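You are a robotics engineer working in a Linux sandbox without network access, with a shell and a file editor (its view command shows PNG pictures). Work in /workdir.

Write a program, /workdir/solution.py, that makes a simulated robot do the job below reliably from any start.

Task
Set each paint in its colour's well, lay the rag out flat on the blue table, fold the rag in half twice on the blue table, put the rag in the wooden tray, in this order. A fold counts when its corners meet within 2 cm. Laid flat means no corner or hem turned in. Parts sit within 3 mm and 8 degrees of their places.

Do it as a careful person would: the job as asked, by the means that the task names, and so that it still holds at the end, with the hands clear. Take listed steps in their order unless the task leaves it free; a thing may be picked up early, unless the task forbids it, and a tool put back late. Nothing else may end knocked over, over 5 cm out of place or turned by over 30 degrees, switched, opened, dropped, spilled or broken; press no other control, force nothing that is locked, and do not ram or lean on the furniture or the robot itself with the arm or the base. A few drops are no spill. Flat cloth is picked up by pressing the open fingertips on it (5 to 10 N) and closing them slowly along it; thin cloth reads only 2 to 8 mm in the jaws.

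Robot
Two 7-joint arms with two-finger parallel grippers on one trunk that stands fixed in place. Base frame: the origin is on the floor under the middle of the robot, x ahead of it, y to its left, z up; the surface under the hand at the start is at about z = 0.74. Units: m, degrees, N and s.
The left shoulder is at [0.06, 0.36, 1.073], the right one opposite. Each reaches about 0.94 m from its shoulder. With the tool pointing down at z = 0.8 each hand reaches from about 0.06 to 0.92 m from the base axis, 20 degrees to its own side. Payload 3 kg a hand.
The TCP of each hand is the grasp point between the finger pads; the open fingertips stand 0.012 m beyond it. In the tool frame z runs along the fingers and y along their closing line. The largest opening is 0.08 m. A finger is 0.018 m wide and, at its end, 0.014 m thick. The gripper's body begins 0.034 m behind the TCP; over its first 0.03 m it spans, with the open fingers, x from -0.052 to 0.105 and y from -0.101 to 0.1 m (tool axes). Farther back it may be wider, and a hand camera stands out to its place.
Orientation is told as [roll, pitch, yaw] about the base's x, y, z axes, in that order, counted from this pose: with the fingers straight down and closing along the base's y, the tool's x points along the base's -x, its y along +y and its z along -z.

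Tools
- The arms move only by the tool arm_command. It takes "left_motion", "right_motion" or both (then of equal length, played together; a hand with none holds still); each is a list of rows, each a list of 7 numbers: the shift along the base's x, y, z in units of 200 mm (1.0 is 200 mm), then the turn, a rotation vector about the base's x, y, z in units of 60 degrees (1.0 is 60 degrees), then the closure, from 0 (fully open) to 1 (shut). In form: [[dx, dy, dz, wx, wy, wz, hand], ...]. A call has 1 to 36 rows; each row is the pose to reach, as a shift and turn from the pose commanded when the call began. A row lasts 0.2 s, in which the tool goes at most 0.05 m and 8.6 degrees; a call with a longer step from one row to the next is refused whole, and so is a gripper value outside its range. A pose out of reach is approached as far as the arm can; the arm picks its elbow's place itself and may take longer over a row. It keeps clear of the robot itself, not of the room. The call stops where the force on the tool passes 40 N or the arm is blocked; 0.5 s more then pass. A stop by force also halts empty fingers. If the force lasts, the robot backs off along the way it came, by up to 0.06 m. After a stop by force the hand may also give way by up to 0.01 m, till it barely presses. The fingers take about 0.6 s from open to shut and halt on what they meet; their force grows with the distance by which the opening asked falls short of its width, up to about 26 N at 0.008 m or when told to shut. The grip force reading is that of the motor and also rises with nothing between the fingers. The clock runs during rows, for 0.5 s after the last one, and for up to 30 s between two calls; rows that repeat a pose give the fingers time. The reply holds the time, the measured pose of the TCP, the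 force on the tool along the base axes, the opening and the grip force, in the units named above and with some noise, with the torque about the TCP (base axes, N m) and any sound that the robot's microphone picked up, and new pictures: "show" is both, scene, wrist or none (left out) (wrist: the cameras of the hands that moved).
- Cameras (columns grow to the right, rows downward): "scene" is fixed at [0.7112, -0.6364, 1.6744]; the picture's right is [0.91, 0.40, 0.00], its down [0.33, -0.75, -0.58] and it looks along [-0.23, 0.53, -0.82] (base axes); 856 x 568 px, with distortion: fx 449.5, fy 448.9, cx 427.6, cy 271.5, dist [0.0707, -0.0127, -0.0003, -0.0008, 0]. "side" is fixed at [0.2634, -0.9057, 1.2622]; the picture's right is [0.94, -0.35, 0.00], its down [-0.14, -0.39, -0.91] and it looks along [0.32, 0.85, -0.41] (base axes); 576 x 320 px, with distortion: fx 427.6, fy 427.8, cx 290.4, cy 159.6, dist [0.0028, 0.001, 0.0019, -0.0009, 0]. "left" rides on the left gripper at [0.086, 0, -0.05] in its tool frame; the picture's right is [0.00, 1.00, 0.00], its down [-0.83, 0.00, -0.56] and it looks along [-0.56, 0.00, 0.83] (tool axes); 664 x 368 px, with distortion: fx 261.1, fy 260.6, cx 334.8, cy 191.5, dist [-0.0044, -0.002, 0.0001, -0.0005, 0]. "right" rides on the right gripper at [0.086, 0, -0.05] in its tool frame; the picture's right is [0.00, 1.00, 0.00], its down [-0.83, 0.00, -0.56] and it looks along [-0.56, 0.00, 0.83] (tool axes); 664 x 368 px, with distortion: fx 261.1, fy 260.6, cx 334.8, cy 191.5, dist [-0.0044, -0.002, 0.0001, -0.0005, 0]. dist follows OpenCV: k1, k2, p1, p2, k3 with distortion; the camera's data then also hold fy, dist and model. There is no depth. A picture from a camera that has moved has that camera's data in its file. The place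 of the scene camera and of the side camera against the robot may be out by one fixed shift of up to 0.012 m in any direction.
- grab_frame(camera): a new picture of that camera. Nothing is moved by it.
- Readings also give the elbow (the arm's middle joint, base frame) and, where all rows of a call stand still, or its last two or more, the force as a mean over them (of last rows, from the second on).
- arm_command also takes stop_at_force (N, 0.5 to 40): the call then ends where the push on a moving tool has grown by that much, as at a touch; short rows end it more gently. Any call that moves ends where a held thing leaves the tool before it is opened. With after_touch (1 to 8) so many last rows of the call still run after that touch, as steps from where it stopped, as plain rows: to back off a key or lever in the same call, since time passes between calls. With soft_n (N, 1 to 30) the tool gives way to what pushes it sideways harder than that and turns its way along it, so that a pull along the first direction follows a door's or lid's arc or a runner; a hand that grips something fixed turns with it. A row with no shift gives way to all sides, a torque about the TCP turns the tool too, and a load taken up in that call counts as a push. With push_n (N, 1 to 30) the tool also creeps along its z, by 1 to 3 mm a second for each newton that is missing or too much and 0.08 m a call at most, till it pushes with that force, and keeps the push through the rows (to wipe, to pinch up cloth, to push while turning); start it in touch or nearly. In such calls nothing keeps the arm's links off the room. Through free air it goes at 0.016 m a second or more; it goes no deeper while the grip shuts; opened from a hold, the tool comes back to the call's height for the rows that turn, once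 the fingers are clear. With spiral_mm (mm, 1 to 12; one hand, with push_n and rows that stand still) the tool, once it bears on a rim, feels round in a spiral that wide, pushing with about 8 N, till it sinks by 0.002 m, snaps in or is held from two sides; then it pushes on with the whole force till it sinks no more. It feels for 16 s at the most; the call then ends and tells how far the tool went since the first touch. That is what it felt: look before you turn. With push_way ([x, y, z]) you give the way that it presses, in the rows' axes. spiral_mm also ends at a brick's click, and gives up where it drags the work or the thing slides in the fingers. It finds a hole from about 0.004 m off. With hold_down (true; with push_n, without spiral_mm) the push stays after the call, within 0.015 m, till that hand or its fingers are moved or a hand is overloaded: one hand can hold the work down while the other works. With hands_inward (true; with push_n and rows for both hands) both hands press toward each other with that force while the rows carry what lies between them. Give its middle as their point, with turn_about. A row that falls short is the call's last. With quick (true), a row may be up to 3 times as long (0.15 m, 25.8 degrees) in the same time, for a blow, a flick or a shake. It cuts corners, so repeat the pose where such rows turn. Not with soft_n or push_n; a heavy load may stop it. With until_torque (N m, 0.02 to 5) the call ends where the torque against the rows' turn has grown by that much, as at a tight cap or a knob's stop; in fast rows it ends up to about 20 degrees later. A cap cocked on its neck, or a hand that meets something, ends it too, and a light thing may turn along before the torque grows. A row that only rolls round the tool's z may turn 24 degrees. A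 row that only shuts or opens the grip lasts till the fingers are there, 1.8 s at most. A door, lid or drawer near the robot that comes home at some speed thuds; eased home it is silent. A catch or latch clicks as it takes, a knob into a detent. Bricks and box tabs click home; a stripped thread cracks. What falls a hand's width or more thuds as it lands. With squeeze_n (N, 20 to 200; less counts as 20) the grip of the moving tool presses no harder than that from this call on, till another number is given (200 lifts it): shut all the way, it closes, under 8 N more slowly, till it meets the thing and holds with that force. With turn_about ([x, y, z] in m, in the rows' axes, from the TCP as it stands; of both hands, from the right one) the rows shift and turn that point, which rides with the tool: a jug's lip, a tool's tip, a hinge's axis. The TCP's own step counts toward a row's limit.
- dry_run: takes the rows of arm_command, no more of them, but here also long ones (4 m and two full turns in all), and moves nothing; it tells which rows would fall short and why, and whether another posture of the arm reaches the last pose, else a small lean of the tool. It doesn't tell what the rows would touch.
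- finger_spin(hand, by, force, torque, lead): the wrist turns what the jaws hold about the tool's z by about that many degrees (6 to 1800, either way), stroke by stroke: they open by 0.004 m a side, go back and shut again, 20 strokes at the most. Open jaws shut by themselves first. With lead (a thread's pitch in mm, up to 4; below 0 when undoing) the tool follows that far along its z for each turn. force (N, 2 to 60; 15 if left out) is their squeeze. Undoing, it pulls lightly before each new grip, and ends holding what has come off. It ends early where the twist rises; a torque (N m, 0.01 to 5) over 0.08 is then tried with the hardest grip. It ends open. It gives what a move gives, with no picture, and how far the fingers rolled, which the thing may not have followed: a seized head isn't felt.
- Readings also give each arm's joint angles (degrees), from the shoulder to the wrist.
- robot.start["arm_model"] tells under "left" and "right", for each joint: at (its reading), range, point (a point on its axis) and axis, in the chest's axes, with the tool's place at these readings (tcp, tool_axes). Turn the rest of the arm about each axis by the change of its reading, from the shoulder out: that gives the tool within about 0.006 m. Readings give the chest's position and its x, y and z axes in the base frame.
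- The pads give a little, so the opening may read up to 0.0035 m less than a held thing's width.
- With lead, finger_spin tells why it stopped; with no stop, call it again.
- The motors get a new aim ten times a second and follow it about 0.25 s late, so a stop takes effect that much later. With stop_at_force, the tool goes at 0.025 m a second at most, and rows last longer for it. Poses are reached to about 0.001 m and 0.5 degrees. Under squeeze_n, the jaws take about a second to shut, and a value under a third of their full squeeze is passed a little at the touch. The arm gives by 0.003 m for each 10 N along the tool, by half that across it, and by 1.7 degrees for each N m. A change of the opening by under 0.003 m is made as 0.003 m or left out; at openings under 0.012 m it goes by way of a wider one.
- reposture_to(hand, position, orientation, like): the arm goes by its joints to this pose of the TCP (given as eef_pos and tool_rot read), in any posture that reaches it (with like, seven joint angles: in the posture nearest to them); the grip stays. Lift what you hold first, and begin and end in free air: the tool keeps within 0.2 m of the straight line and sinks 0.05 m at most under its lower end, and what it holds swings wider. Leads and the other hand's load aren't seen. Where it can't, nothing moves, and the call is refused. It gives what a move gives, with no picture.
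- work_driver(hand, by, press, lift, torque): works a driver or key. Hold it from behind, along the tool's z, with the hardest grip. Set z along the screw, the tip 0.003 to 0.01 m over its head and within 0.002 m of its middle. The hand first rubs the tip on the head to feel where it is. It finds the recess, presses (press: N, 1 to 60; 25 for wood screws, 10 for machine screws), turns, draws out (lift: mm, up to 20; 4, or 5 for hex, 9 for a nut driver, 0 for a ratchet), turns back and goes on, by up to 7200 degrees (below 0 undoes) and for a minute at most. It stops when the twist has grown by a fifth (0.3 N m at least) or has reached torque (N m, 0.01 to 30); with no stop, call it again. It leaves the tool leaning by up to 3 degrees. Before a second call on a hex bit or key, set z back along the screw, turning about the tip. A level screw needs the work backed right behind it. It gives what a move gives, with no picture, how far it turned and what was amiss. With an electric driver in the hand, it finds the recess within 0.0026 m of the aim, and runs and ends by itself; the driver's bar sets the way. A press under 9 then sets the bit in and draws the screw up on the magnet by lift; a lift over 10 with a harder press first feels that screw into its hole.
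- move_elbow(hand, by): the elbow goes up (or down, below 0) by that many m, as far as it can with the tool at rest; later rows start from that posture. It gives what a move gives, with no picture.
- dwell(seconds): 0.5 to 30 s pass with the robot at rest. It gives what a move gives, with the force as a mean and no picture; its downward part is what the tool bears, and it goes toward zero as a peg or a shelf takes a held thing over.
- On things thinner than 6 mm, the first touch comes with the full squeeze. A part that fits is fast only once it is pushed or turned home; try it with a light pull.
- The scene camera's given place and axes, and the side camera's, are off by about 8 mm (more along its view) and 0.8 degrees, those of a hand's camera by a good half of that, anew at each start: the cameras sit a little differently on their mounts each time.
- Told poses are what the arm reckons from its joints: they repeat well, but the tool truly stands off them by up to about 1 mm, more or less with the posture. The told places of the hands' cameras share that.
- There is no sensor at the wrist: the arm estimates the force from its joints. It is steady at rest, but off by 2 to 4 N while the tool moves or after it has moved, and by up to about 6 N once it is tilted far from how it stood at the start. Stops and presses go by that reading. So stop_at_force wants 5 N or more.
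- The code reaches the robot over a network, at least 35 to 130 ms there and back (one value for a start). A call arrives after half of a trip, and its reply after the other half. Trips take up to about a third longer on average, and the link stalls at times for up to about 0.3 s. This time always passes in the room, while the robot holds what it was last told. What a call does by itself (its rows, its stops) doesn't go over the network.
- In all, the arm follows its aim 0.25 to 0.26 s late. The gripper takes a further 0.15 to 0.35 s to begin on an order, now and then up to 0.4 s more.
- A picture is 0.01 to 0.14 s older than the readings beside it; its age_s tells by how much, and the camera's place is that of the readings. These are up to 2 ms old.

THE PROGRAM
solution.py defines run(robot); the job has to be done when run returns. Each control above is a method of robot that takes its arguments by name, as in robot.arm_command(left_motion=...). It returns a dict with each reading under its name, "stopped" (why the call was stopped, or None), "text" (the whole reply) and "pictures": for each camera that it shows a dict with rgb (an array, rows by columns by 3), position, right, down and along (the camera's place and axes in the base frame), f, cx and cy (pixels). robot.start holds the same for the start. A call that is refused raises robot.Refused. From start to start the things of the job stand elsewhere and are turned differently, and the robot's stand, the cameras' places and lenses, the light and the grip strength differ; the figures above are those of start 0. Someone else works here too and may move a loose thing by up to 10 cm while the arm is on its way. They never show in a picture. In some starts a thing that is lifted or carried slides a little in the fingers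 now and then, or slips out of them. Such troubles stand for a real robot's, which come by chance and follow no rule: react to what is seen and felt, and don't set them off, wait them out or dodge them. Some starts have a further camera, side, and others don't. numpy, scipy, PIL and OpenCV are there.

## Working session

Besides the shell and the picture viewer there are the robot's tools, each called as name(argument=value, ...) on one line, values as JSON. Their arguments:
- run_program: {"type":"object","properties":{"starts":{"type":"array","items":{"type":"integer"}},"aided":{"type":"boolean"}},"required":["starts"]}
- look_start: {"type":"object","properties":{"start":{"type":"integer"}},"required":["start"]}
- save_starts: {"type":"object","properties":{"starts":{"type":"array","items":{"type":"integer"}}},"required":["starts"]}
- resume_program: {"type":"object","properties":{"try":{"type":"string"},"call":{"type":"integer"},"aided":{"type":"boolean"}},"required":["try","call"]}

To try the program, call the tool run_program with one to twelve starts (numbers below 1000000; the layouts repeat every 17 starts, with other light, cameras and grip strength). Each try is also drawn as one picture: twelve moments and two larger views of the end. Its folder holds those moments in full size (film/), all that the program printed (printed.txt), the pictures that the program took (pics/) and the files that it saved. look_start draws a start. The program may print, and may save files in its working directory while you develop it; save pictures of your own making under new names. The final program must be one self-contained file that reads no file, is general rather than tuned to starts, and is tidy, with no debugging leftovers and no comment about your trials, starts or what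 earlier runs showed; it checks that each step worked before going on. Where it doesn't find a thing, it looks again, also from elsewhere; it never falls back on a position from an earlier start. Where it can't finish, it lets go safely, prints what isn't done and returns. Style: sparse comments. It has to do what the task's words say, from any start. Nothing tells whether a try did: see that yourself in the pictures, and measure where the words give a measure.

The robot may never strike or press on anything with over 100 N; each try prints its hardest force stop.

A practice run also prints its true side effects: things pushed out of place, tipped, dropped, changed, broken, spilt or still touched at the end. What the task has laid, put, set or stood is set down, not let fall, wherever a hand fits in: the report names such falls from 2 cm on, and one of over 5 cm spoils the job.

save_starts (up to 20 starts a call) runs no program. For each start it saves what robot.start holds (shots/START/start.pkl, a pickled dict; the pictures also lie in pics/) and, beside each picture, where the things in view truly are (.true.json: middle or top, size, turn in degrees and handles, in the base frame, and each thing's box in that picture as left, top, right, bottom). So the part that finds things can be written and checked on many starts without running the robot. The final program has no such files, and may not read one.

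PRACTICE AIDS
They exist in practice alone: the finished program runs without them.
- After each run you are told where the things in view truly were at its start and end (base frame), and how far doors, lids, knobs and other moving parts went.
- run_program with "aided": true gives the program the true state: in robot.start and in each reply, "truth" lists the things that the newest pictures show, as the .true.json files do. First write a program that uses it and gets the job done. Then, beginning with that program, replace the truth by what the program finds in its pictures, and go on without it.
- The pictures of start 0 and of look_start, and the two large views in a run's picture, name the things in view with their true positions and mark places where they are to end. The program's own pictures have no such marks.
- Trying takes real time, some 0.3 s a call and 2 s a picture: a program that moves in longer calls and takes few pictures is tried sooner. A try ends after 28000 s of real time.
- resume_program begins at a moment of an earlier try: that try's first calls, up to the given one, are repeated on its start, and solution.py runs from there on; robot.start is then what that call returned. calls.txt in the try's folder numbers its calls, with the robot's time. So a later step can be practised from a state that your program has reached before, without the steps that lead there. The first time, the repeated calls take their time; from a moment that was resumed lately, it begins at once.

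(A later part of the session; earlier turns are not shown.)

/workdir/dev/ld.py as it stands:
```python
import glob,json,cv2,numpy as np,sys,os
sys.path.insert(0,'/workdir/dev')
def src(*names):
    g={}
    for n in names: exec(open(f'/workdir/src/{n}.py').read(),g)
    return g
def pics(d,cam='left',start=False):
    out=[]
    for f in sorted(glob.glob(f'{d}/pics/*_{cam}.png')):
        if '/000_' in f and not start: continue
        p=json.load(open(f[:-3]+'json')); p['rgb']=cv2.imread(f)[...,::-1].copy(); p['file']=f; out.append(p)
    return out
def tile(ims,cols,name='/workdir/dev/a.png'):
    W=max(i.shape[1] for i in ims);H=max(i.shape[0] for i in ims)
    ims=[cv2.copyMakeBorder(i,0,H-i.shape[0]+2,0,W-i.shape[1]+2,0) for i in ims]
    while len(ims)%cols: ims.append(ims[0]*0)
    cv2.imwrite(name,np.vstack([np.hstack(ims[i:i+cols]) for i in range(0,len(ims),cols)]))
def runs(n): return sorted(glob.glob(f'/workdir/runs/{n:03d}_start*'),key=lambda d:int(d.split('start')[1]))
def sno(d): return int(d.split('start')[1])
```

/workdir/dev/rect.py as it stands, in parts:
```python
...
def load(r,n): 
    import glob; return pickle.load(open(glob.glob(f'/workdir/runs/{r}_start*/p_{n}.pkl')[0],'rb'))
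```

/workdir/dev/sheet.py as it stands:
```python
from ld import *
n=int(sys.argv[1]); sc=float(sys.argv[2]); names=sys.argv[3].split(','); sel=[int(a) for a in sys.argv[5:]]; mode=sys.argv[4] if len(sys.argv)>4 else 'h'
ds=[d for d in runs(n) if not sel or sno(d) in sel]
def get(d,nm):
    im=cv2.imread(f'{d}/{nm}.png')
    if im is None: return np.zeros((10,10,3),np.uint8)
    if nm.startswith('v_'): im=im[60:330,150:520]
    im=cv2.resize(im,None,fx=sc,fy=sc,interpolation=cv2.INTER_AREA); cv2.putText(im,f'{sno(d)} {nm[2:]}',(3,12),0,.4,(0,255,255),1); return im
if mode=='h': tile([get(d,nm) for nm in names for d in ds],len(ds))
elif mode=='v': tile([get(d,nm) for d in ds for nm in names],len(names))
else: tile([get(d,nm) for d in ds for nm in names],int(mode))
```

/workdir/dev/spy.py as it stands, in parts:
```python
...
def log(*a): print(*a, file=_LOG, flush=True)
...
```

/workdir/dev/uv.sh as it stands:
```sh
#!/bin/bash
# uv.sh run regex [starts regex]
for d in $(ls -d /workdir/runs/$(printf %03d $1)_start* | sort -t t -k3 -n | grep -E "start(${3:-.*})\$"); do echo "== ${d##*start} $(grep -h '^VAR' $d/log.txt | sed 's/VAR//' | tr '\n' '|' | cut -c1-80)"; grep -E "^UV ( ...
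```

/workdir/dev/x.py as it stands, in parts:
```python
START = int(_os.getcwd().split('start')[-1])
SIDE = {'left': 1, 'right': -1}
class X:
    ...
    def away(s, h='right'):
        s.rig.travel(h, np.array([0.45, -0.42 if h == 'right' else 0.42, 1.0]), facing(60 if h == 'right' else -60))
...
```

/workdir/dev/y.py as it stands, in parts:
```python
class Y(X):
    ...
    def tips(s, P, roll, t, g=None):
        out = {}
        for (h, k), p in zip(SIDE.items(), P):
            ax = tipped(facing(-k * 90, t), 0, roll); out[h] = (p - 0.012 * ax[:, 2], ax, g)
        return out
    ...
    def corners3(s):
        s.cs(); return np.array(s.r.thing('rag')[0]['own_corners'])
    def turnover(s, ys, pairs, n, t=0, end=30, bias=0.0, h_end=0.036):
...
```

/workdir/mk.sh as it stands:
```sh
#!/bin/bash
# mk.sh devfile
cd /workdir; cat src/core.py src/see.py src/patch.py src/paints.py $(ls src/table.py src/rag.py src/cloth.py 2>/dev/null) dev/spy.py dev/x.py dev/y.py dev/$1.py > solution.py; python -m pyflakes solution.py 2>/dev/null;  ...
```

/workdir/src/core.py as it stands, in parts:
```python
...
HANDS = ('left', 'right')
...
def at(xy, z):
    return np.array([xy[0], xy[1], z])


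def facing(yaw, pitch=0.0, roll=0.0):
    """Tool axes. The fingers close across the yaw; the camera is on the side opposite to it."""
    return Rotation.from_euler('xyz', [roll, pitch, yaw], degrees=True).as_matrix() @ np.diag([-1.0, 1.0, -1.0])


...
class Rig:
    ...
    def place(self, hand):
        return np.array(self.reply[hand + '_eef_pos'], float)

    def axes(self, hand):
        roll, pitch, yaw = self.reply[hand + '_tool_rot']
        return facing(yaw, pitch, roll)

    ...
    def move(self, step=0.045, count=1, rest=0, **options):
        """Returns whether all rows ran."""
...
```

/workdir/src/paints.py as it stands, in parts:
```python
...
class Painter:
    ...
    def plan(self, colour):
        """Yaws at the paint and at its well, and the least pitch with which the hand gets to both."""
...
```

```bash
cd /workdir; cat src/paints.py; ls runs | tail -20; ls runs/050_start10
```

```text
WELL_OFFSET = 0.0386
PAN_LENGTH = 0.044
PAN_GRIP_Z = 0.7642
PAN_CARRY_Z = 0.787
SEARCH_SPOTS = np.array([[0.57, 0.45], [0.70, 0.60], [0.45, 0.35], [0.70, 0.20], [0.45, 0.70], [0.57, 0.0]])


def easy_yaw(hand, spot, angle):
    """Of the two yaws along a line, the one that leaves the wrist more room."""
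    return free_yaw(hand, spot) + wrap(angle - free_yaw(hand, spot), 180)


class Palette:
    """The row of swatches; the wells lie to the left of its bearing."""

    def __init__(self, view, patches):
        spots = np.array([patches['swatch', c][0] for c in COLOURS])
        self.middle, self.angle = rectangle(spots, 1)[:2]
        white = [view.plan(make_grid(self.middle + side * 0.04 * way(self.angle + 90), (0.1, 0.024), 0.002, self.angle),
                           TABLE_Z)[0].min(-1).mean() for side in (1, -1)]
        self.angle += 180 * (white[1] > white[0])
        self.along = dict(zip(COLOURS, (spots - self.middle) @ way(self.angle)))

    def swatch(self, colour):
        return self.middle + self.along[colour] * way(self.angle)

    def well(self, colour):
        return self.swatch(colour) + WELL_OFFSET * way(self.angle + 90)

    def update(self, patches):
        """Keeps a known place unless most swatches are in view or it has clearly moved."""
        seen = [c for c in COLOURS if ('swatch', c) in patches]
        if not seen:
            return False
        spots = np.array([patches['swatch', c][0] for c in seen])
        if len(seen) < 4 and min(np.linalg.norm(s - self.swatch(c)) for s, c in zip(spots, seen)) < 0.003:
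            return True
        along = np.array([self.along[c] for c in seen])
        if len(seen) > 1:
            self.angle = bearing((along - along.mean()) @ spots)
        else:
            self.angle += wrap(patches['swatch', seen[0]][1] - self.angle, 180)
        self.middle = spots.mean(0) - along.mean() * way(self.angle)
        return True


class Painter:
    """Sets the paints in their wells with the left hand."""

    def __init__(self, rig):
        self.rig = rig
        self.palette = None
        self.pans = {}

    def note(self, view):
        patches = find_patches(view, 0.05)
        self.pans.update({c: patches['pan', c] for c in COLOURS if ('pan', c) in patches})
        if self.palette:
            self.palette.update(patches)
        return patches

    def calibrate(self):
        rig = self.rig
        for spot in SEARCH_SPOTS:
            view = rig.look('left', spot, 0.45, 0, 8)
            patches = find_patches(view, 0.15)
            if len(patches) < 2:
                continue
            middle = np.mean([p[0] for p in patches.values()], 0)
            views = [view, rig.look('left', middle, 0.28, 60)]
            patches.update(find_patches(views[-1], 0.15))
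            groups = [[p[0] for k, p in patches.items() if k[0] == kind] for kind in PATCH]
            if not all(groups):
                continue
            pans, swatches = (np.mean(g, 0) for g in groups)
            views += [rig.look('left', *where) for where in (
                (swatches, 0.17, 0), (pans, 0.13, 0, 34), ((pans + swatches) / 2, 0.26, -90))]
            error, left = calibrate(views)
            log('calib', error, left)
            if left > 0.0012:
                continue
            rig.camera_error['left'] = error
            for view in (View(v.picture, error) for v in views[1:]):
                patches = self.note(view)
                if all(('swatch', c) in patches for c in COLOURS):
                    self.palette = Palette(view, patches)
            if self.palette:
                return
        raise Trouble("the paints and the palette weren't found")

    def search(self, key, spot):
        """Looks for a patch, first round where it was last seen."""
        views = [(spot, 0.28, 0, 10), (self.palette.middle, 0.28, -90), (spot, 0.3, -70)]
        for where in views + [(s, 0.4, 0) for s in SEARCH_SPOTS]:
            if key in self.note(self.rig.look('left', *where)):
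                return
        raise Trouble(f"the {key[1]} {key[0]} wasn't found")

    def find_well(self, colour):
        for _ in range(4):
            spot = self.palette.middle
            patches = self.note(self.rig.look('left', spot, 0.18, easy_yaw('left', spot, self.palette.angle + 90)))
            if sum(kind == 'swatch' for kind, _ in patches) < 3:
                self.search(('swatch', colour), spot)
            elif np.linalg.norm(self.palette.middle - spot) < 0.02:
                return

    def plan(self, colour):
        """Yaws at the paint and at its well, and the least pitch with which the hand gets to both."""
        (spot, angle), well = self.pans[colour][:2], self.palette.well(colour)
        options = []
        for take, put in itertools.product((angle + 90, angle - 90), (self.palette.angle, self.palette.angle + 180)):
            ends = ((spot, take), (well, put))
            margin = min(yaw_margin('left', p, yaw) for p, yaw in ends)
            for pitch in range(-14, 30, 2):
                if all(stretch('left', at(p, PAN_GRIP_Z - 0.004), facing(yaw, pitch)) < FULL_STRETCH for p, yaw in ends):
                    options.append((20 * abs(pitch) + 0.2 * abs(wrap(take - put)) - min(margin, 90) + 900 * (margin < 8),
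                                    take, put, pitch))
        if not options:
            raise Trouble(f'the {colour} paint or its well is out of reach')
        return min(options)[1:]

    def take(self, colour):
        """Returns the yaw and pitch for the well once the paint is in the hand."""
        rig, key = self.rig, ('pan', colour)
        for _ in range(5):
            aim = self.pans[colour][0]
            if key not in self.note(rig.look('left', aim, 0.17, self.plan(colour)[0], opening=0.062)):
                self.search(key, aim)
                continue
            spot, (take, put, pitch) = self.pans[colour][0], self.plan(colour)
            if np.linalg.norm(spot - aim) > 0.03:
                continue
            rig.travel('left', at(spot, 0.79), facing(take, pitch), over=0.79)
            again = find_patches(rig.view('left'), 0.15).get(key)
            log('pan', colour, self.pans[colour], again, take, put, pitch)
            if again and np.linalg.norm(again[0] - spot) < 0.005:
                break
        else:
            return None
        if rig.move(left=(at(spot, PAN_GRIP_Z + abs(pitch) * 0.00015), facing(take, pitch), None), stop_at_force=8):
            rig.grip(['left'], 0.047)
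            rig.grip(['left'], 0.03, rest=2, squeeze_n=26)
            if abs(rig.gap('left') - PAN_LENGTH) < 0.004:
                return put, pitch
        self.let_go()
        return None

    def let_go(self):
        self.rig.grip(['left'], 0.056, rest=1)
        self.rig.move(left=(at(self.rig.place('left'), 0.8), None, None))

    def put(self, colour, yaw, pitch):
        """Carries the paint low, so that it has no way to fall, and presses it home."""
        rig, palette = self.rig, self.palette
        source, source_axes = rig.place('left'), rig.axes('left')
        rig.move(left=(at(source, PAN_CARRY_Z), None, None), step=0.015)
        for _ in range(4):
            aim = palette.well(colour)
            yaw += wrap(palette.angle - yaw, 180)
            axes = facing(yaw, pitch)
            if rig.gap('left') > 0.036:
                rig.move(left=(at(aim, PAN_CARRY_Z), axes, None), step=0.03, rest=1)
            if rig.gap('left') < 0.036:
                self.pans[colour] = ((source[:2] + rig.place('left')[:2]) / 2, yaw + 90)
                return self.let_go()
            patches = find_patches(rig.view('left'))
            swatches = [np.linalg.norm(p[0] - palette.swatch(c)) for (kind, c), p in patches.items() if kind == 'swatch']
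            log('over', np.round(swatches, 4))
            if swatches and min(swatches) < 0.003:
                break
            if not palette.update(patches):
                rig.move(left=(at(source, PAN_CARRY_Z), source_axes, None), step=0.03)
                rig.move(left=(source, None, None), stop_at_force=6)
                return self.let_go()
        rig.move(left=(at(aim, source[2] - 0.001), axes, None), stop_at_force=6)
        log('touch', rig.place('left')[2] - source[2], rig.place('left')[:2] - aim)
        for feel in ({}, {'spiral_mm': 2}):
            if rig.place('left')[2] > source[2] + 0.0025 and rig.gap('left') > 0.036:
                rig.grip(['left'], None, rest=4, push_n=9, push_way=[0, 0, -1], **feel)
            log('seat', rig.place('left')[2] - source[2], rig.place('left')[:2] - aim)
        self.let_go()

    def unset(self):
        """The colours that don't sit down in their wells, as views from several sides tell."""
        palette, sights, seated = self.palette, {c: [] for c in COLOURS}, {}
        self.find_well('red')
        middle = palette.middle + 0.025 * way(palette.angle + 90)
        for side, forward, turn in ((0.075, 0, 90), (-0.075, 0, 90), (0, 30, 90), (0, 25, 0), (0, -15, 90)):
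            yaw = easy_yaw('left', middle, palette.angle + turn)
            view = self.rig.look('left', middle + side * way(yaw + 90), 0.19, yaw, forward)
            for (kind, c), (spot, angle, *_) in self.note(view).items():
                if kind == 'pan' and c not in seated:
                    sights[c].append(np.r_[spot, (view.origin[:2] - spot) / (view.origin[2] - PAN_TOP)])
                    spots, slopes = np.hsplit(np.array(sights[c]) - np.mean(sights[c], 0), 2)
                    if (slopes ** 2).sum() > 0.12:
                        rise = -(spots * slopes).sum() / (slopes ** 2).sum()
                        off = np.mean(sights[c], 0) @ np.r_[np.eye(2), rise * np.eye(2)] - palette.well(c)
                        log('check', c, np.round(off * 1000, 1), round(rise * 1000, 1), round(wrap(angle - palette.angle - 90, 180), 1))
                        seated[c] = (np.linalg.norm(off) < 0.0025 and rise < 0.002
                                     and abs(wrap(angle - palette.angle - 90, 180)) < 5)
            if len(seated) == len(COLOURS):
                break
        return [c for c in COLOURS if not seated.get(c)]

    def set_all(self):
        self.calibrate()
        todo = list(COLOURS)
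        for _ in range(4):
            for colour in todo:
                self.find_well(colour)
                if colour not in self.pans:
                    self.search(('pan', colour), self.palette.middle)
                hold = self.take(colour)
                if hold:
                    self.put(colour, *hold)
            todo = self.unset()
            if not todo:
                return
        raise Trouble('not in their wells: ' + ', '.join(todo))
049_start14
049_start17
049_start24
049_start27
049_start28
049_start30
049_start31
049_start7
050_start0
050_start10
050_start11
050_start12
050_start13
050_start16
050_start2
050_start3
050_start4
050_start7
050_start8
050_start9
calls.txt
film
film.png
log.txt
pics
printed.txt
solution.py
t_A.png
t_E2.png
t_F1.png
t_F2.png
t_T.png
truth_1.json
truth_101.json
truth_102.json
truth_103.json
truth_105.json
truth_106.json
truth_107.json
truth_109.json
truth_110.json
truth_113.json
truth_116.json
truth_117.json
truth_127.json
truth_139.json
truth_142.json
truth_143.json
truth_148.json
truth_149.json
truth_151.json
truth_152.json
truth_154.json
truth_155.json
truth_156.json
truth_157.json
truth_159.json
truth_161.json
truth_162.json
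truth_163.json
truth_165.json
truth_166.json
truth_167.json
truth_169.json
truth_170.json
truth_173.json
truth_176.json
truth_178.json
truth_183.json
truth_188.json
truth_19.json
truth_191.json
truth_192.json
truth_194.json
truth_196.json
truth_197.json
truth_199.json
truth_20.json
truth_200.json
truth_203.json
truth_204.json
truth_208.json
truth_210.json
truth_30.json
truth_31.json
truth_34.json
truth_35.json
truth_37.json
truth_41.json
truth_44.json
truth_45.json
truth_54.json
truth_56.json
truth_57.json
truth_68.json
truth_70.json
truth_71.json
truth_83.json
truth_88.json
truth_89.json
truth_9.json
truth_91.json
truth_92.json
truth_94.json
truth_95.json
truth_96.json
truth_97.json
truth_99.json
v_A0_l.png
v_A0_r.png
v_A1_l.png
v_A1_r.png
v_F10_l.png
v_F10_r.png
v_F11_l.png
v_F11_r.png
v_F1down_l.png
v_F1down_r.png
v_F1g_l.png
v_F1g_r.png
v_F1near_l.png
v_F1near_r.png
v_F1open_l.png
v_F1open_r.png
v_F20_l.png
v_F20_r.png
v_F21_l.png
v_F21_r.png
v_F2down_l.png
v_F2down_r.png
v_F2g_l.png
v_F2g_r.png
v_F2near_l.png
v_F2near_r.png
v_F2open_l.png
v_F2open_r.png
v_T0_r.png
v_T1_r.png
v_Tg_r.png
v_Thang_r.png
v_Tin_r.png
```

```bash
cd /workdir; dev/uv.sh 50 'P|A|S2|E1|F1|R|E2|F2|slid|T'; cd dev; python sheet.py 50 0.7 t_A,t_F1,t_E2,t_F2,t_T v 10
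```

```text
== 0  0 0|
A u [-149 -151 157 162] v [172 -137 -158 151] z [1 5 2 11] max 450 top 16 gap 445 445
E1 u [-29 -32 283 282] v [176 -139 -152 155] z [-8 1 1 9] max 452 top 14 gap 0.0 0.0
F1 u [276 277 287 272] v [165 -152 -152 156] z [11 12 1 1] max 317 top 18 gap 0.04 0.04
R u [344 27 28 337] v [-71 -76 -89 -66] z [11 9 1 1] max 317 top 18 gap 0.08 0.08
E2 u [285 -33 -32 278] v [-87 -74 -88 -82] z [11 -6 -9 1] max 318 top 16 gap 0.0 0.0
 TEXT right row 12 (row 12: joint 4, 6 at its end (1 is at the shoulder); short by 0.008 m and 2.0 degrees)
 TEXT right row 2 (row 2: joint 4, 6 at its end (1 is at the shoulder); short by 0.007 m and 1.0 degrees)
 TEXT right row 1 (row 1: joint 4, 6 at its end (1 is at the shoulder); short by 0.025 m and 2.0 degrees)
TROUBLE empty
== 2  1 1|
P u [46 -3 281 242] v [140 -45 -163 130] z [1 4 1 1] max 383 top 34 gap 0.0 0.0
A u [-150 -132 168 142] v [163 -151 -154 155] z [1 5 1 1] max 449 top 17 gap 437 439
S2 u [-144 -140 171 169] v [159 -157 -155 159] z [1 4 1 1] max 444 top 10 gap 0.0 0.0
E1 u [-29 -32 281 286] v [130 -187 -188 127] z [-8 2 1 2] max 446 top 7 gap 0.0 0.0
 TEXT left row 4 (row 4: joint 6 at its end (1 is at the shoulder); short by 0.015 m and 0.0 degrees)
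 TEXT left row 1 (row 1: joint 6 at its end (1 is at the shoulder); short by 0.01 m and 0.0 degrees)
TROUBLE empty
== 3  1 0|
P u [127 43 346 247] v [203 -66 -111 160] z [1 4 1 1] max 382 top 34 gap 0.0 0.0
TROUBLE empty
== 4  0 1|
 TEXT right row 1 (row 1: the arm is stretched; short by 0.011 m and 0.0 degrees)
P u [117 33 342 200] v [273 -9 46 228] z [1 4 1 1] max 319 top 46 gap 0.0 0.0
 STOP stopped in row 2 (left hand): the arm was blocked (arm near the other arm); the commanded pose is now the measured
 TEXT right row 1 (row 1: the arm would meet the other arm; short by 0.031 m and 1.0 degrees)
TROUBLE empty
== 7  0 0|
A u [-152 -150 158 153] v [170 -140 -156 160] z [1 5 3 1] max 449 top 14 gap 436 436
E1 u [-25 -31 283 283] v [143 -172 -185 130] z [-13 1 2 1] max 450 top 10 gap 0.0 0.0
 TEXT left row 6 (row 6: the arm would meet the robot's body; short by 0.007 m and 0.0 degrees)
 TEXT left row 2 (row 2: joint 6 at its end (1 is at the shoulder); short by 0.012 m and 0.0 degrees)
TROUBLE empty
== 8  1 0|
A u [-152 -149 158 152] v [170 -139 -156 160] z [1 5 3 1] max 449 top 15 gap 437 435
S2 u [-141 -151 166 174] v [178 -140 -148 171] z [1 4 1 1] max 449 top 7 gap 0.0 0.0
E1 u [-28 -32 284 286] v [176 -141 -141 177] z [-10 2 1 1] max 449 top 7 gap 0.0 0.0
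F1 u [287 282 279 284] v [175 -141 -140 175] z [11 2 1 1] max 316 top 16 gap 399 399
R u [344 29 30 345] v [-63 -86 -83 -61] z [12 2 1 1] max 316 top 16 gap 798 798
E2 u [285 -31 -29 286] v [-85 -86 -83 -82] z [12 -4 -6 1] max 317 top 16 gap 0.0 0.0
 TEXT left row 10 (row 10: joint 1 at its end (1 is at the shoulder); short by 0.014 m and 5.0 degrees)
 TEXT right row 9 (row 9: joint 1, 4, 6 at its end (1 is at the shoulder); short by 0.011 m and 2.0 degrees)
 TEXT right row 1 (row 1: joint 1, 4, 6 at its end (1 is at the shoulder); short by 0.015 m and 2.0 degrees)
 TEXT right row 1 (row 1: joint 1, 4, 6 at its end (1 is at the shoulder); short by 0.042 m and 4.0 degrees)
TROUBLE empty
== 9  0 1|
P u [101 59 356 292] v [181 -44 -112 156] z [1 4 1 1] max 388 top 40 gap 0.0 0.0
A u [-154 -133 129 142] v [155 -158 -162 155] z [1 5 1 1] max 424 top 18 gap 442 436
E1 u [-25 -33 283 285] v [158 -156 -172 146] z [-11 -2 1 1] max 451 top 7 gap 0.0 0.0
 TEXT left row 6 (row 6: joint 4, 6 at its end (1 is at the shoulder); short by 0.005 m and 4.0 degrees)
 TEXT left row 1 (row 1: joint 4, 6 at its end (1 is at the shoulder); short by 0.01 m and 1.0 degrees)
 TEXT left row 1 (row 1: joint 6 at its end (1 is at the shoulder); short by 0.024 m and 1.0 degrees)
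TROUBLE empty
== 10  1 1|
P u [96 59 356 254] v [210 -21 -90 184] z [1 4 1 1] max 396 top 34 gap 0.0 0.0
A u [-147 -134 130 117] v [165 -152 -161 154] z [1 4 2 1] max 427 top 17 gap 438 438
S2 u [-135 -133 125 117] v [164 -148 -165 154] z [1 4 1 1] max 419 top 15 gap 0.0 0.0
E1 u [-31 -32 286 285] v [187 -132 -142 177] z [-5 3 1 1] max 456 top 6 gap 0.0 0.0
F1 u [288 284 285 279] v [179 -142 -142 175] z [1 3 1 1] max 321 top 17 gap 0.04 0.04
R u [342 21 21 340] v [-59 -56 -58 -47] z [1 3 1 1] max 321 top 19 gap 0.0 0.0
E2 u [290 -31 -30 288] v [-63 -56 -59 -51] z [1 -4 -6 1] max 321 top 19 gap 0.0 0.0
F2 u [284 289 284 283] v [-60 -55 -56 -47] z [1 7 10 1] max 13 top 30 gap 397 397
slid u [-43 -46 -43 -33] v [-25 -33 -28 -34] z [-12 -1 2 -10] max 16 top 30 gap 797 598
T u [-92 -87 -86 -69] v [-82 -88 -79 -75] z [15 21 25 6] max 26 top 34 gap 797 397
== 11  0 0|
A u [-153 -149 158 163] v [169 -140 -156 157] z [1 5 3 11] max 449 top 13 gap 441 436
E1 u [-24 -32 282 286] v [172 -142 -157 156] z [-13 1 2 10] max 449 top 10 gap 0.0 0.0
F1 u [284 278 284 272] v [158 -158 -157 157] z [11 13 2 1] max 316 top 19 gap 399 399
R u [344 30 32 344] v [-71 -83 -92 -59] z [11 10 1 1] max 315 top 19 gap 0.08 0.08
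 STOP stopped in row 4 (left hand): the arm was blocked (arm near the other arm); the commanded pose is now the measured
E2 u [283 -33 -31 284] v [-91 -81 -92 -79] z [10 -6 -7 1] max 317 top 19 gap 0.0 0.0
 TEXT right row 12 (row 12: joint 4, 6 at its end (1 is at the shoulder); short by 0.023 m and 4.0 degrees)
 TEXT right row 1 (row 1: joint 4, 6 at its end (1 is at the shoulder); short by 0.009 m and 1.0 degrees)
 TEXT right row 1 (row 1: joint 4, 6 at its end (1 is at the shoulder); short by 0.019 m and 2.0 degrees)
TROUBLE empty
== 12  1 0|
P u [124 42 352 208] v [234 -58 -58 175] z [1 5 1 1] max 370 top 40 gap 0.0 0.0
TROUBLE empty
== 13  0 1|
A u [-153 -150 158 148] v [169 -138 -158 156] z [1 5 3 2] max 451 top 16 gap 435 435
E1 u [-25 -29 285 285] v [143 -169 -184 129] z [-11 5 2 1] max 450 top 10 gap 008 0.0
 TEXT left row 6 (row 6: the arm would meet the robot's body; short by 0.008 m and 0.0 degrees)
 TEXT left row 2 (row 2: joint 6 at its end (1 is at the shoulder); short by 0.012 m and 0.0 degrees)
TROUBLE empty
== 16  1 1|
P u [97 71 372 401] v [187 -88 -163 144] z [1 5 1 1] max 445 top 28 gap 0.0 0.0
A u [-153 -151 157 150] v [173 -139 -153 152] z [1 5 3 20] max 449 top 20 gap 437 436
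S2 u [-140 -153 163 167] v [178 -140 -149 167] z [1 4 1 12] max 445 top 12 gap 0.0 0.0
E1 u [-30 -30 287 277] v [195 -122 -117 198] z [-7 3 1 12] max 444 top 12 gap 0.0 0.0
 TEXT left row 5 (row 5: joint 4, 6 at its end (1 is at the shoulder); short by 0.003 m and 3.0 degrees)
 TEXT left row 1 (row 1: joint 4, 6 at its end (1 is at the shoulder); short by 0.013 m and 3.0 degrees)
 TEXT left row 1 (row 1: joint 4, 6 at its end (1 is at the shoulder); short by 0.026 m and 3.0 degrees)
TROUBLE empty
```

View /workdir/dev/a.png

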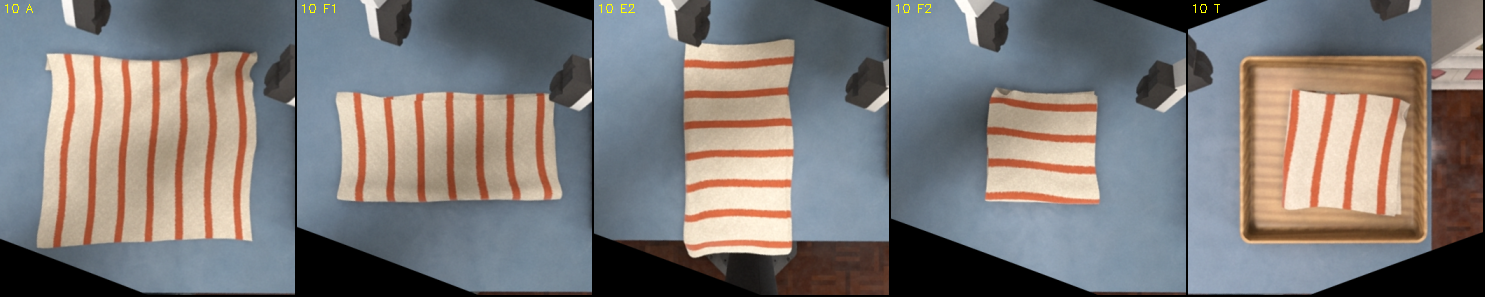

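```bash
cd /workdir; cat dev/ld.py; ls runs/032_start3/ runs/032_start3/pics; ls runs/*/t_* | grep -v -E "t_(A|F1|F2|E2|T)\.png" | head -40
```

```text
import glob,json,cv2,numpy as np,sys,os
sys.path.insert(0,'/workdir/dev')
def src(*names):
    g={}
    for n in names: exec(open(f'/workdir/src/{n}.py').read(),g)
    return g
def pics(d,cam='left',start=False):
    out=[]
    for f in sorted(glob.glob(f'{d}/pics/*_{cam}.png')):
        if '/000_' in f and not start: continue
        p=json.load(open(f[:-3]+'json')); p['rgb']=cv2.imread(f)[...,::-1].copy(); p['file']=f; out.append(p)
    return out
def tile(ims,cols,name='/workdir/dev/a.png'):
    W=max(i.shape[1] for i in ims);H=max(i.shape[0] for i in ims)
    ims=[cv2.copyMakeBorder(i,0,H-i.shape[0]+2,0,W-i.shape[1]+2,0) for i in ims]
    while len(ims)%cols: ims.append(ims[0]*0)
    cv2.imwrite(name,np.vstack([np.hstack(ims[i:i+cols]) for i in range(0,len(ims),cols)]))
def runs(n): return sorted(glob.glob(f'/workdir/runs/{n:03d}_start*'),key=lambda d:int(d.split('start')[1]))
def sno(d): return int(d.split('start')[1])
runs/032_start3/:
calls.txt
film
film.png
log.txt
pics
printed.txt
solution.py
truth_11.json
truth_13.json
truth_15.json
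truth_17.json
truth_2.json
truth_3.json
truth_5.json
truth_7.json
truth_9.json

runs/032_start3/pics:
000_left.json
000_left.png
000_right.json
000_right.png
000_scene.json
000_scene.png
000_side.json
000_side.png
002_left.json
002_left.png
003_scene.json
003_scene.png
005_left.json
005_left.png
008_left.json
008_left.png
010_left.json
010_left.png
013_left.json
013_left.png
015_left.json
015_left.png
018_left.json
018_left.png
020_left.json
020_left.png
runs/036_start0/t_B.png
runs/036_start1/t_B.png
runs/036_start10/t_B.png
runs/036_start11/t_B.png
runs/036_start6/t_B.png
runs/036_start8/t_B.png
runs/037_start108/t_B.png
runs/037_start125/t_B.png
runs/037_start142/t_B.png
runs/037_start159/t_B.png
runs/037_start176/t_B.png
runs/037_start193/t_B.png
runs/037_start23/t_B.png
runs/037_start40/t_B.png
runs/037_start57/t_B.png
runs/037_start6/t_B.png
runs/037_start74/t_B.png
runs/037_start91/t_B.png
runs/039_start108/t_S.png
runs/039_start125/t_S.png
runs/039_start142/t_S.png
runs/039_start159/t_S.png
runs/039_start176/t_S.png
runs/039_start193/t_S.png
runs/039_start23/t_S.png
runs/039_start40/t_S.png
runs/039_start57/t_S.png
runs/039_start6/t_S.png
runs/039_start74/t_S.png
runs/039_start91/t_S.png
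runs/042_start108/t_F2iron.png
runs/042_start125/t_F2iron.png
runs/042_start142/t_F2iron.png
runs/042_start159/t_F2iron.png
runs/042_start176/t_F2iron.png
runs/042_start193/t_F2iron.png
runs/042_start23/t_F2iron.png
runs/042_start40/t_F2iron.png
runs/042_start57/t_F2iron.png
runs/042_start6/t_F2iron.png
```

```bash
cd /workdir/dev; python - <<'E'
from ld import *
g=src('core','see')
ims=[]
for d in ('032_start3','032_start4','032_start6'):
    t=json.load(open(f'/workdir/runs/{d}/truth_3.json')); c=np.array([x for x in t if x['name']=='rag'][0]['own_corners'])
    best=[]
    for p in pics('/workdir/runs/'+d):
        v=g['View'](p); grid=g['make_grid'](c[:,:2].mean(0),0.2,0.0008); im,ins=v.plan(grid,0.745)
        best.append((ins.mean()-np.linalg.norm(v.origin[:2]-c[:,:2].mean(0)),im,v))
    best.sort(key=lambda b:-b[0]); im=best[0][1][::-1,::-1,::-1].copy()
    for i,q in enumerate(c):
        u=(q[:2]-c[:,:2].mean(0)); px=(int(250-u[1]/0.0008),int(250-u[0]/0.0008)); cv2.circle(im,px,3,(255,0,0),-1); cv2.putText(im,str(i),px,0,.6,(255,0,0),1)
    ims.append(im)
tile(ims,3)
E
```

```text
(no output)
```

View /workdir/dev/a.png

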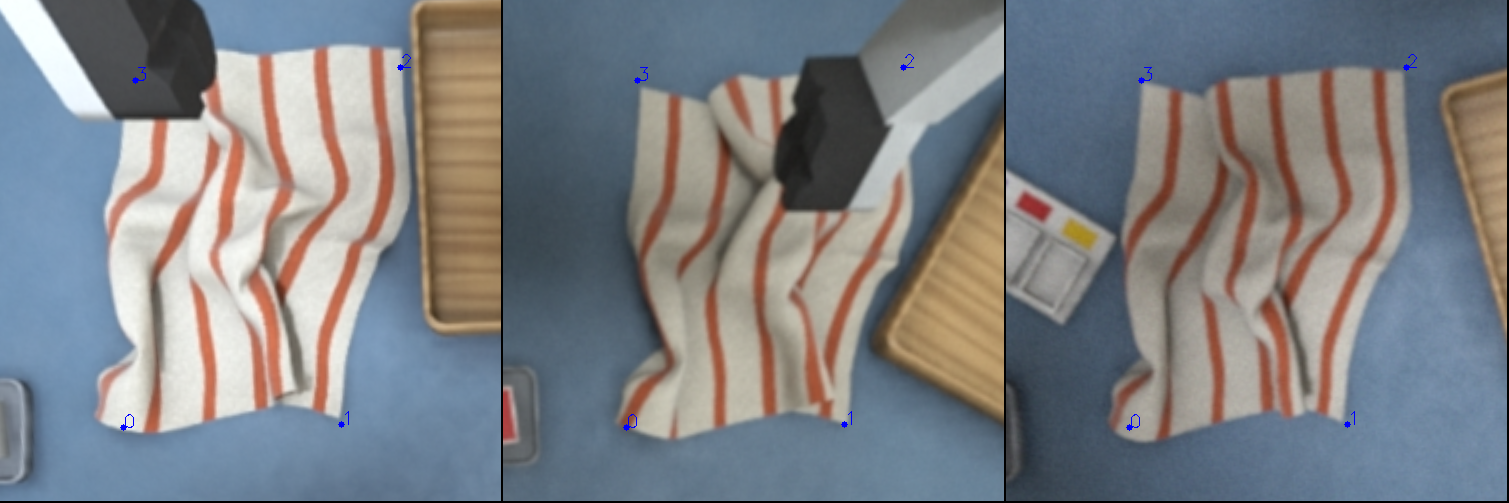

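```bash
cd /workdir; grep -n -B1 -A2 -E "^UV (F1shut|F2shut)" runs/050_start10/log.txt | head -5; awk '/UV E1/,/UV F1 /' runs/050_start10/log.txt | grep -E "^    [lr] " | sed -E 's/F=.*q=/q=/' ; echo; awk '/UV E2/,/UV F2 /' runs/050_start10/log.txt | grep -E "^    [lr] " | sed -E 's/F=.*q=/q=/'; python - <<'E'
import pickle
S=pickle.load(open('/workdir/shots/6/start.pkl','rb'))
for h in ('left','right'): print(h,S['arm_model'][h]['range'],S['arm_model'][h]['at'],S['arm_model'][h]['axis'][0],S['arm_model'][h]['point'][0])
E
```

```text
231-#96 pic scene
232:UV F1shut u [-19 -19 286 285] v [ 185 -127 -142  177] z [29 30  1  1] p 312 319 q 305 306 d 448 430 max 448 open 0.99 top 30 gap 0.0019 0.0019
233-#97 pic scene
234-N F1 depth [27. 27.]
--
    l [0.3309, 0.1936, 0.8415] [45.0, 0.1, -90.2] q=[58, -6, -22, 171, -129, 36, 71]
    r [0.3302, -0.1385, 0.8423] [-45.3, -0.1, 90.2] q=[57, -2, -10, 165, -118, 36, 69]
    l [0.3306, 0.1937, 0.842] [44.8, 0.1, -90.1] q=[58, -6, -22, 171, -129, 35, 71]
    r [0.3305, -0.1384, 0.842] [-45.1, 0.0, 90.1] q=[57, -1, -11, 165, -118, 36, 69]
    l [0.3576, 0.175, 0.7453] [45.2, -0.1, -90.1] q=[59, 23, -15, 157, -139, 40, 95]
    r [0.3572, -0.1185, 0.7453] [-45.1, 0.0, 90.1] q=[57, 24, -9, 151, -129, 39, 88]
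    l [0.3464, 0.1728, 0.7586] [44.6, -0.1, -89.8] q=[61, 19, -17, 159, -136, 39, 93]
    r [0.3447, -0.12, 0.7566] [-44.4, 0.1, 90.1] q=[58, 21, -8, 154, -127, 38, 86]
    l [0.346, 0.173, 0.7583] [44.8, -0.3, -89.8] q=[61, 19, -16, 159, -137, 39, 94]
    r [0.3469, -0.1191, 0.7593] [-44.8, 0.3, 90.2] q=[58, 20, -9, 154, -126, 39, 85]
    l [0.4026, 0.1743, 0.8562] [22.3, 0.0, -90.3] q=[52, 2, -32, 157, -90, 6, 18]
    r [0.4016, -0.1191, 0.8549] [-22.2, -0.1, 89.8] q=[48, 5, -19, 154, -78, 9, 15]
    l [0.5834, 0.1672, 0.8098] [-29.8, 0.2, -90.2] q=[33, 41, -17, 99, 20, 72, -85]
    r [0.5805, -0.1306, 0.8101] [30.1, -0.1, 89.9] q=[23, 41, -3, 97, 13, 72, -77]
    l [0.6037, 0.1665, 0.7868] [-30.3, 0.1, -89.7] q=[30, 46, -16, 92, 21, 74, -85]
    r [0.6078, -0.13, 0.7864] [30.1, -0.1, 89.9] q=[22, 47, -3, 89, 12, 73, -77]
    l [0.6036, 0.1665, 0.7869] [-30.3, 0.1, -89.7] q=[30, 46, -16, 92, 21, 74, -85]
    r [0.6078, -0.13, 0.7866] [30.0, -0.1, 89.9] q=[22, 47, -3, 89, 12, 73, -77]
    l [0.6215, 0.1668, 0.7912] [-30.4, 0.1, -89.7] q=[30, 49, -17, 87, 21, 77, -85]
    r [0.6255, -0.1299, 0.7923] [30.1, -0.1, 89.9] q=[21, 50, -3, 83, 12, 76, -77]
    l [0.6218, 0.1665, 0.8618] [-30.3, 0.1, -89.7] q=[30, 42, -18, 88, 19, 82, -84]
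    r [0.6251, -0.1299, 0.8612] [30.0, -0.1, 89.9] q=[21, 43, -2, 85, 11, 82, -76]

    r [0.4502, -0.4197, 1.0007] [0.3, 0.0, 60.0] q=[15, -23, -24, 152, -12, 50, -60]
    l [0.5521, -0.0129, 0.9507] [-0.2, 34.0, -20.3] q=[19, 44, 22, 73, -4, 98, 20]
    l [0.3309, 0.0995, 0.8414] [45.8, -8.7, -98.4] q=[26, 1, 22, 161, -136, 33, 85]
    r [0.3296, -0.0647, 0.8408] [-45.7, -8.4, 98.3] q=[15, 5, 36, 158, -129, 35, 79]
    l [0.3307, 0.0997, 0.8414] [45.6, -8.5, -98.3] q=[25, 1, 22, 161, -136, 33, 84]
    r [0.3299, -0.0652, 0.8411] [-45.6, -8.4, 98.3] q=[15, 5, 36, 158, -129, 35, 79]
    l [0.3575, 0.0801, 0.7452] [45.6, -8.6, -98.8] q=[26, 26, 20, 151, -144, 47, 89]
    r [0.3584, -0.0459, 0.7453] [-45.8, -8.8, 98.8] q=[17, 30, 30, 148, -140, 50, 81]
    l [0.3427, 0.08, 0.7551] [44.9, -8.2, -98.5] q=[26, 24, 21, 153, -142, 46, 88]
    r [0.3435, -0.0456, 0.7558] [-44.8, -8.3, 98.1] q=[17, 28, 32, 149, -136, 49, 81]
    l [0.3437, 0.0797, 0.7582] [45.0, -8.3, -98.6] q=[26, 23, 21, 153, -142, 46, 88]
    r [0.3439, -0.0447, 0.7582] [-45.1, -8.4, 98.3] q=[17, 27, 32, 150, -136, 49, 81]
    l [0.4053, 0.0792, 0.8553] [23.0, -10.9, -94.4] q=[21, 11, 8, 145, -110, 1, 46]
    r [0.4048, -0.046, 0.8558] [-23.0, -11.2, 94.7] q=[9, 13, 23, 144, -101, 6, 38]
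    l [0.5862, 0.0808, 0.8102] [-24.3, -11.1, -85.1] q=[-27, 61, 58, 101, -33, 63, -46]
    r [0.5855, -0.0431, 0.8106] [24.4, -10.8, 85.0] q=[-14, 54, 46, 98, -18, 59, -52]
    l [0.6092, 0.0816, 0.7874] [-24.3, -11.1, -85.1] q=[-24, 66, 56, 94, -34, 64, -47]
    r [0.6104, -0.0432, 0.7864] [24.5, -10.9, 85.1] q=[-11, 59, 44, 90, -19, 61, -53]
    l [0.6092, 0.0815, 0.7873] [-24.7, -10.7, -85.0] q=[-24, 66, 56, 94, -34, 65, -47]
    r [0.6103, -0.0433, 0.7863] [24.5, -10.9, 85.1] q=[-11, 59, 44, 91, -19, 61, -53]
    l [0.6269, 0.0813, 0.7924] [-24.8, -10.8, -85.0] q=[-22, 67, 56, 89, -33, 68, -48]
    r [0.6276, -0.0428, 0.7915] [24.6, -10.9, 85.1] q=[-9, 60, 43, 86, -18, 64, -54]
    l [0.6279, 0.081, 0.8627] [-24.6, -10.7, -85.1] q=[-25, 61, 61, 90, -31, 73, -47]
    r [0.6286, -0.0432, 0.8615] [24.5, -10.8, 85.0] q=[-11, 53, 46, 87, -15, 69, -53]
left [[-164.0, 164.0], [-99.0, 99.0], [-164.0, 164.0], [6.0, 174.0], [-164.0, 164.0], [-33.0, 179.0], [-209.0, 119.0]] [1.39, -14.82, 4.7, 134.16, 1.36, 60.59, 5.23] [0.0, 0.0, -1.0] [0.06, 0.36, 0.0]
right [[-164.0, 164.0], [-99.0, 99.0], [-164.0, 164.0], [6.0, 174.0], [-164.0, 164.0], [-33.0, 179.0], [-209.0, 119.0]] [14.65, 3.19, 5.14, 127.27, -0.36, 49.55, 20.04] [0.0, 0.0, 1.0] [0.06, -0.36, 0.0]
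```

```bash
cd /workdir; cat > dev/k2.py <<'E'

def run(robot):
    x = Y(robot); rig = x.rig; r = x.r; k = START % 17; x0 = {0: .255, 7: .305, 8: .355, 10: .405, 11: .455, 13: .505}[k]; log('VAR', x0)
    def euler(ax): return [float(a) for a in Rotation.from_matrix(ax @ facing(0)).as_euler('xyz', degrees=True)]
    def dry(poses):
        m = {}
        for h in poses[0]:
            p0, a0 = rig.place(h), rig.axes(h)
            m[h + '_motion'] = [[*map(float, (p[h][0] - p0) / .2), *map(float, Rotation.from_matrix(p[h][1] @ a0.T).as_rotvec(degrees=True) / 60), 0.2] for p in poses]
        return robot.dry_run(**m)['text']
    rig.move(left=(np.array([.5, .3, 1.0]), None, None)); x.away()
    for name, ys, t in (('F1', (.147, -.147), 0), ('F1b', (.207, -.087), 0), ('F2', (.06, -.06), -12), ('F2b', (.0, -.12), -12)):
        for roll in ((45, 35) if x0 > .33 else (45, 38, 32, 26, 20)):
            c = np.array([np.cos(np.radians(roll)), 0, np.sin(np.radians(roll))])
            pose = lambda dx, dz, g, out=0: x.tips([np.array([x0 + dx, y + kk * out, 0.74 + dz]) + c * g / 2 for y, kk in zip(ys, (1, -1))], roll, t, g)
            pre = pose(0.03, 0.13, 0.066, 0.03); ok = True
            for h in HANDS:
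                try: rig.reply = robot.reposture_to(hand=h, position=[float(a) for a in pre[h][0]], orientation=euler(pre[h][1]), like=[45, 0, 0, 160, -125, 36, 70])
                except robot.Refused as e: log('N', name, roll, h, 'refused', str(e)[:150]); ok = False
            if not ok: continue
            P = [pose(-0.04, 0.05, .066), pose(-0.045, -0.026, .066), pose(-0.012, -0.026, .066), pose(-0.006, 0.002, 0.02)]
            P += [x.tips([at([x0 + dx, y], 0.74 + z) for y in ys], rr, t) for dx, z, rr in ((0, .05, min(roll, 40)), (.05, .105, 20), (.09, .115, 10), (.15, .12, 0), (.2, .088, -18), (.25, .036, -27))]
            log('N', name, roll, [[round(a) for a in rig.reply[h + '_joint angles']] for h in HANDS]); log('N    ', dry(P).replace('\n', ' | ')[:600])
        for h in HANDS:
            try: rig.reply = robot.reposture_to(hand=h, position=[.45, .3 * SIDE[h], 1.0], orientation=[0, 0, -60 * SIDE[h]], like=[15, -15, 0, 145, 0, 50, -50])
            except robot.Refused as e: log('N back refused', str(e)[:150])
E
./mk.sh k2
```

```text
(no output)
```

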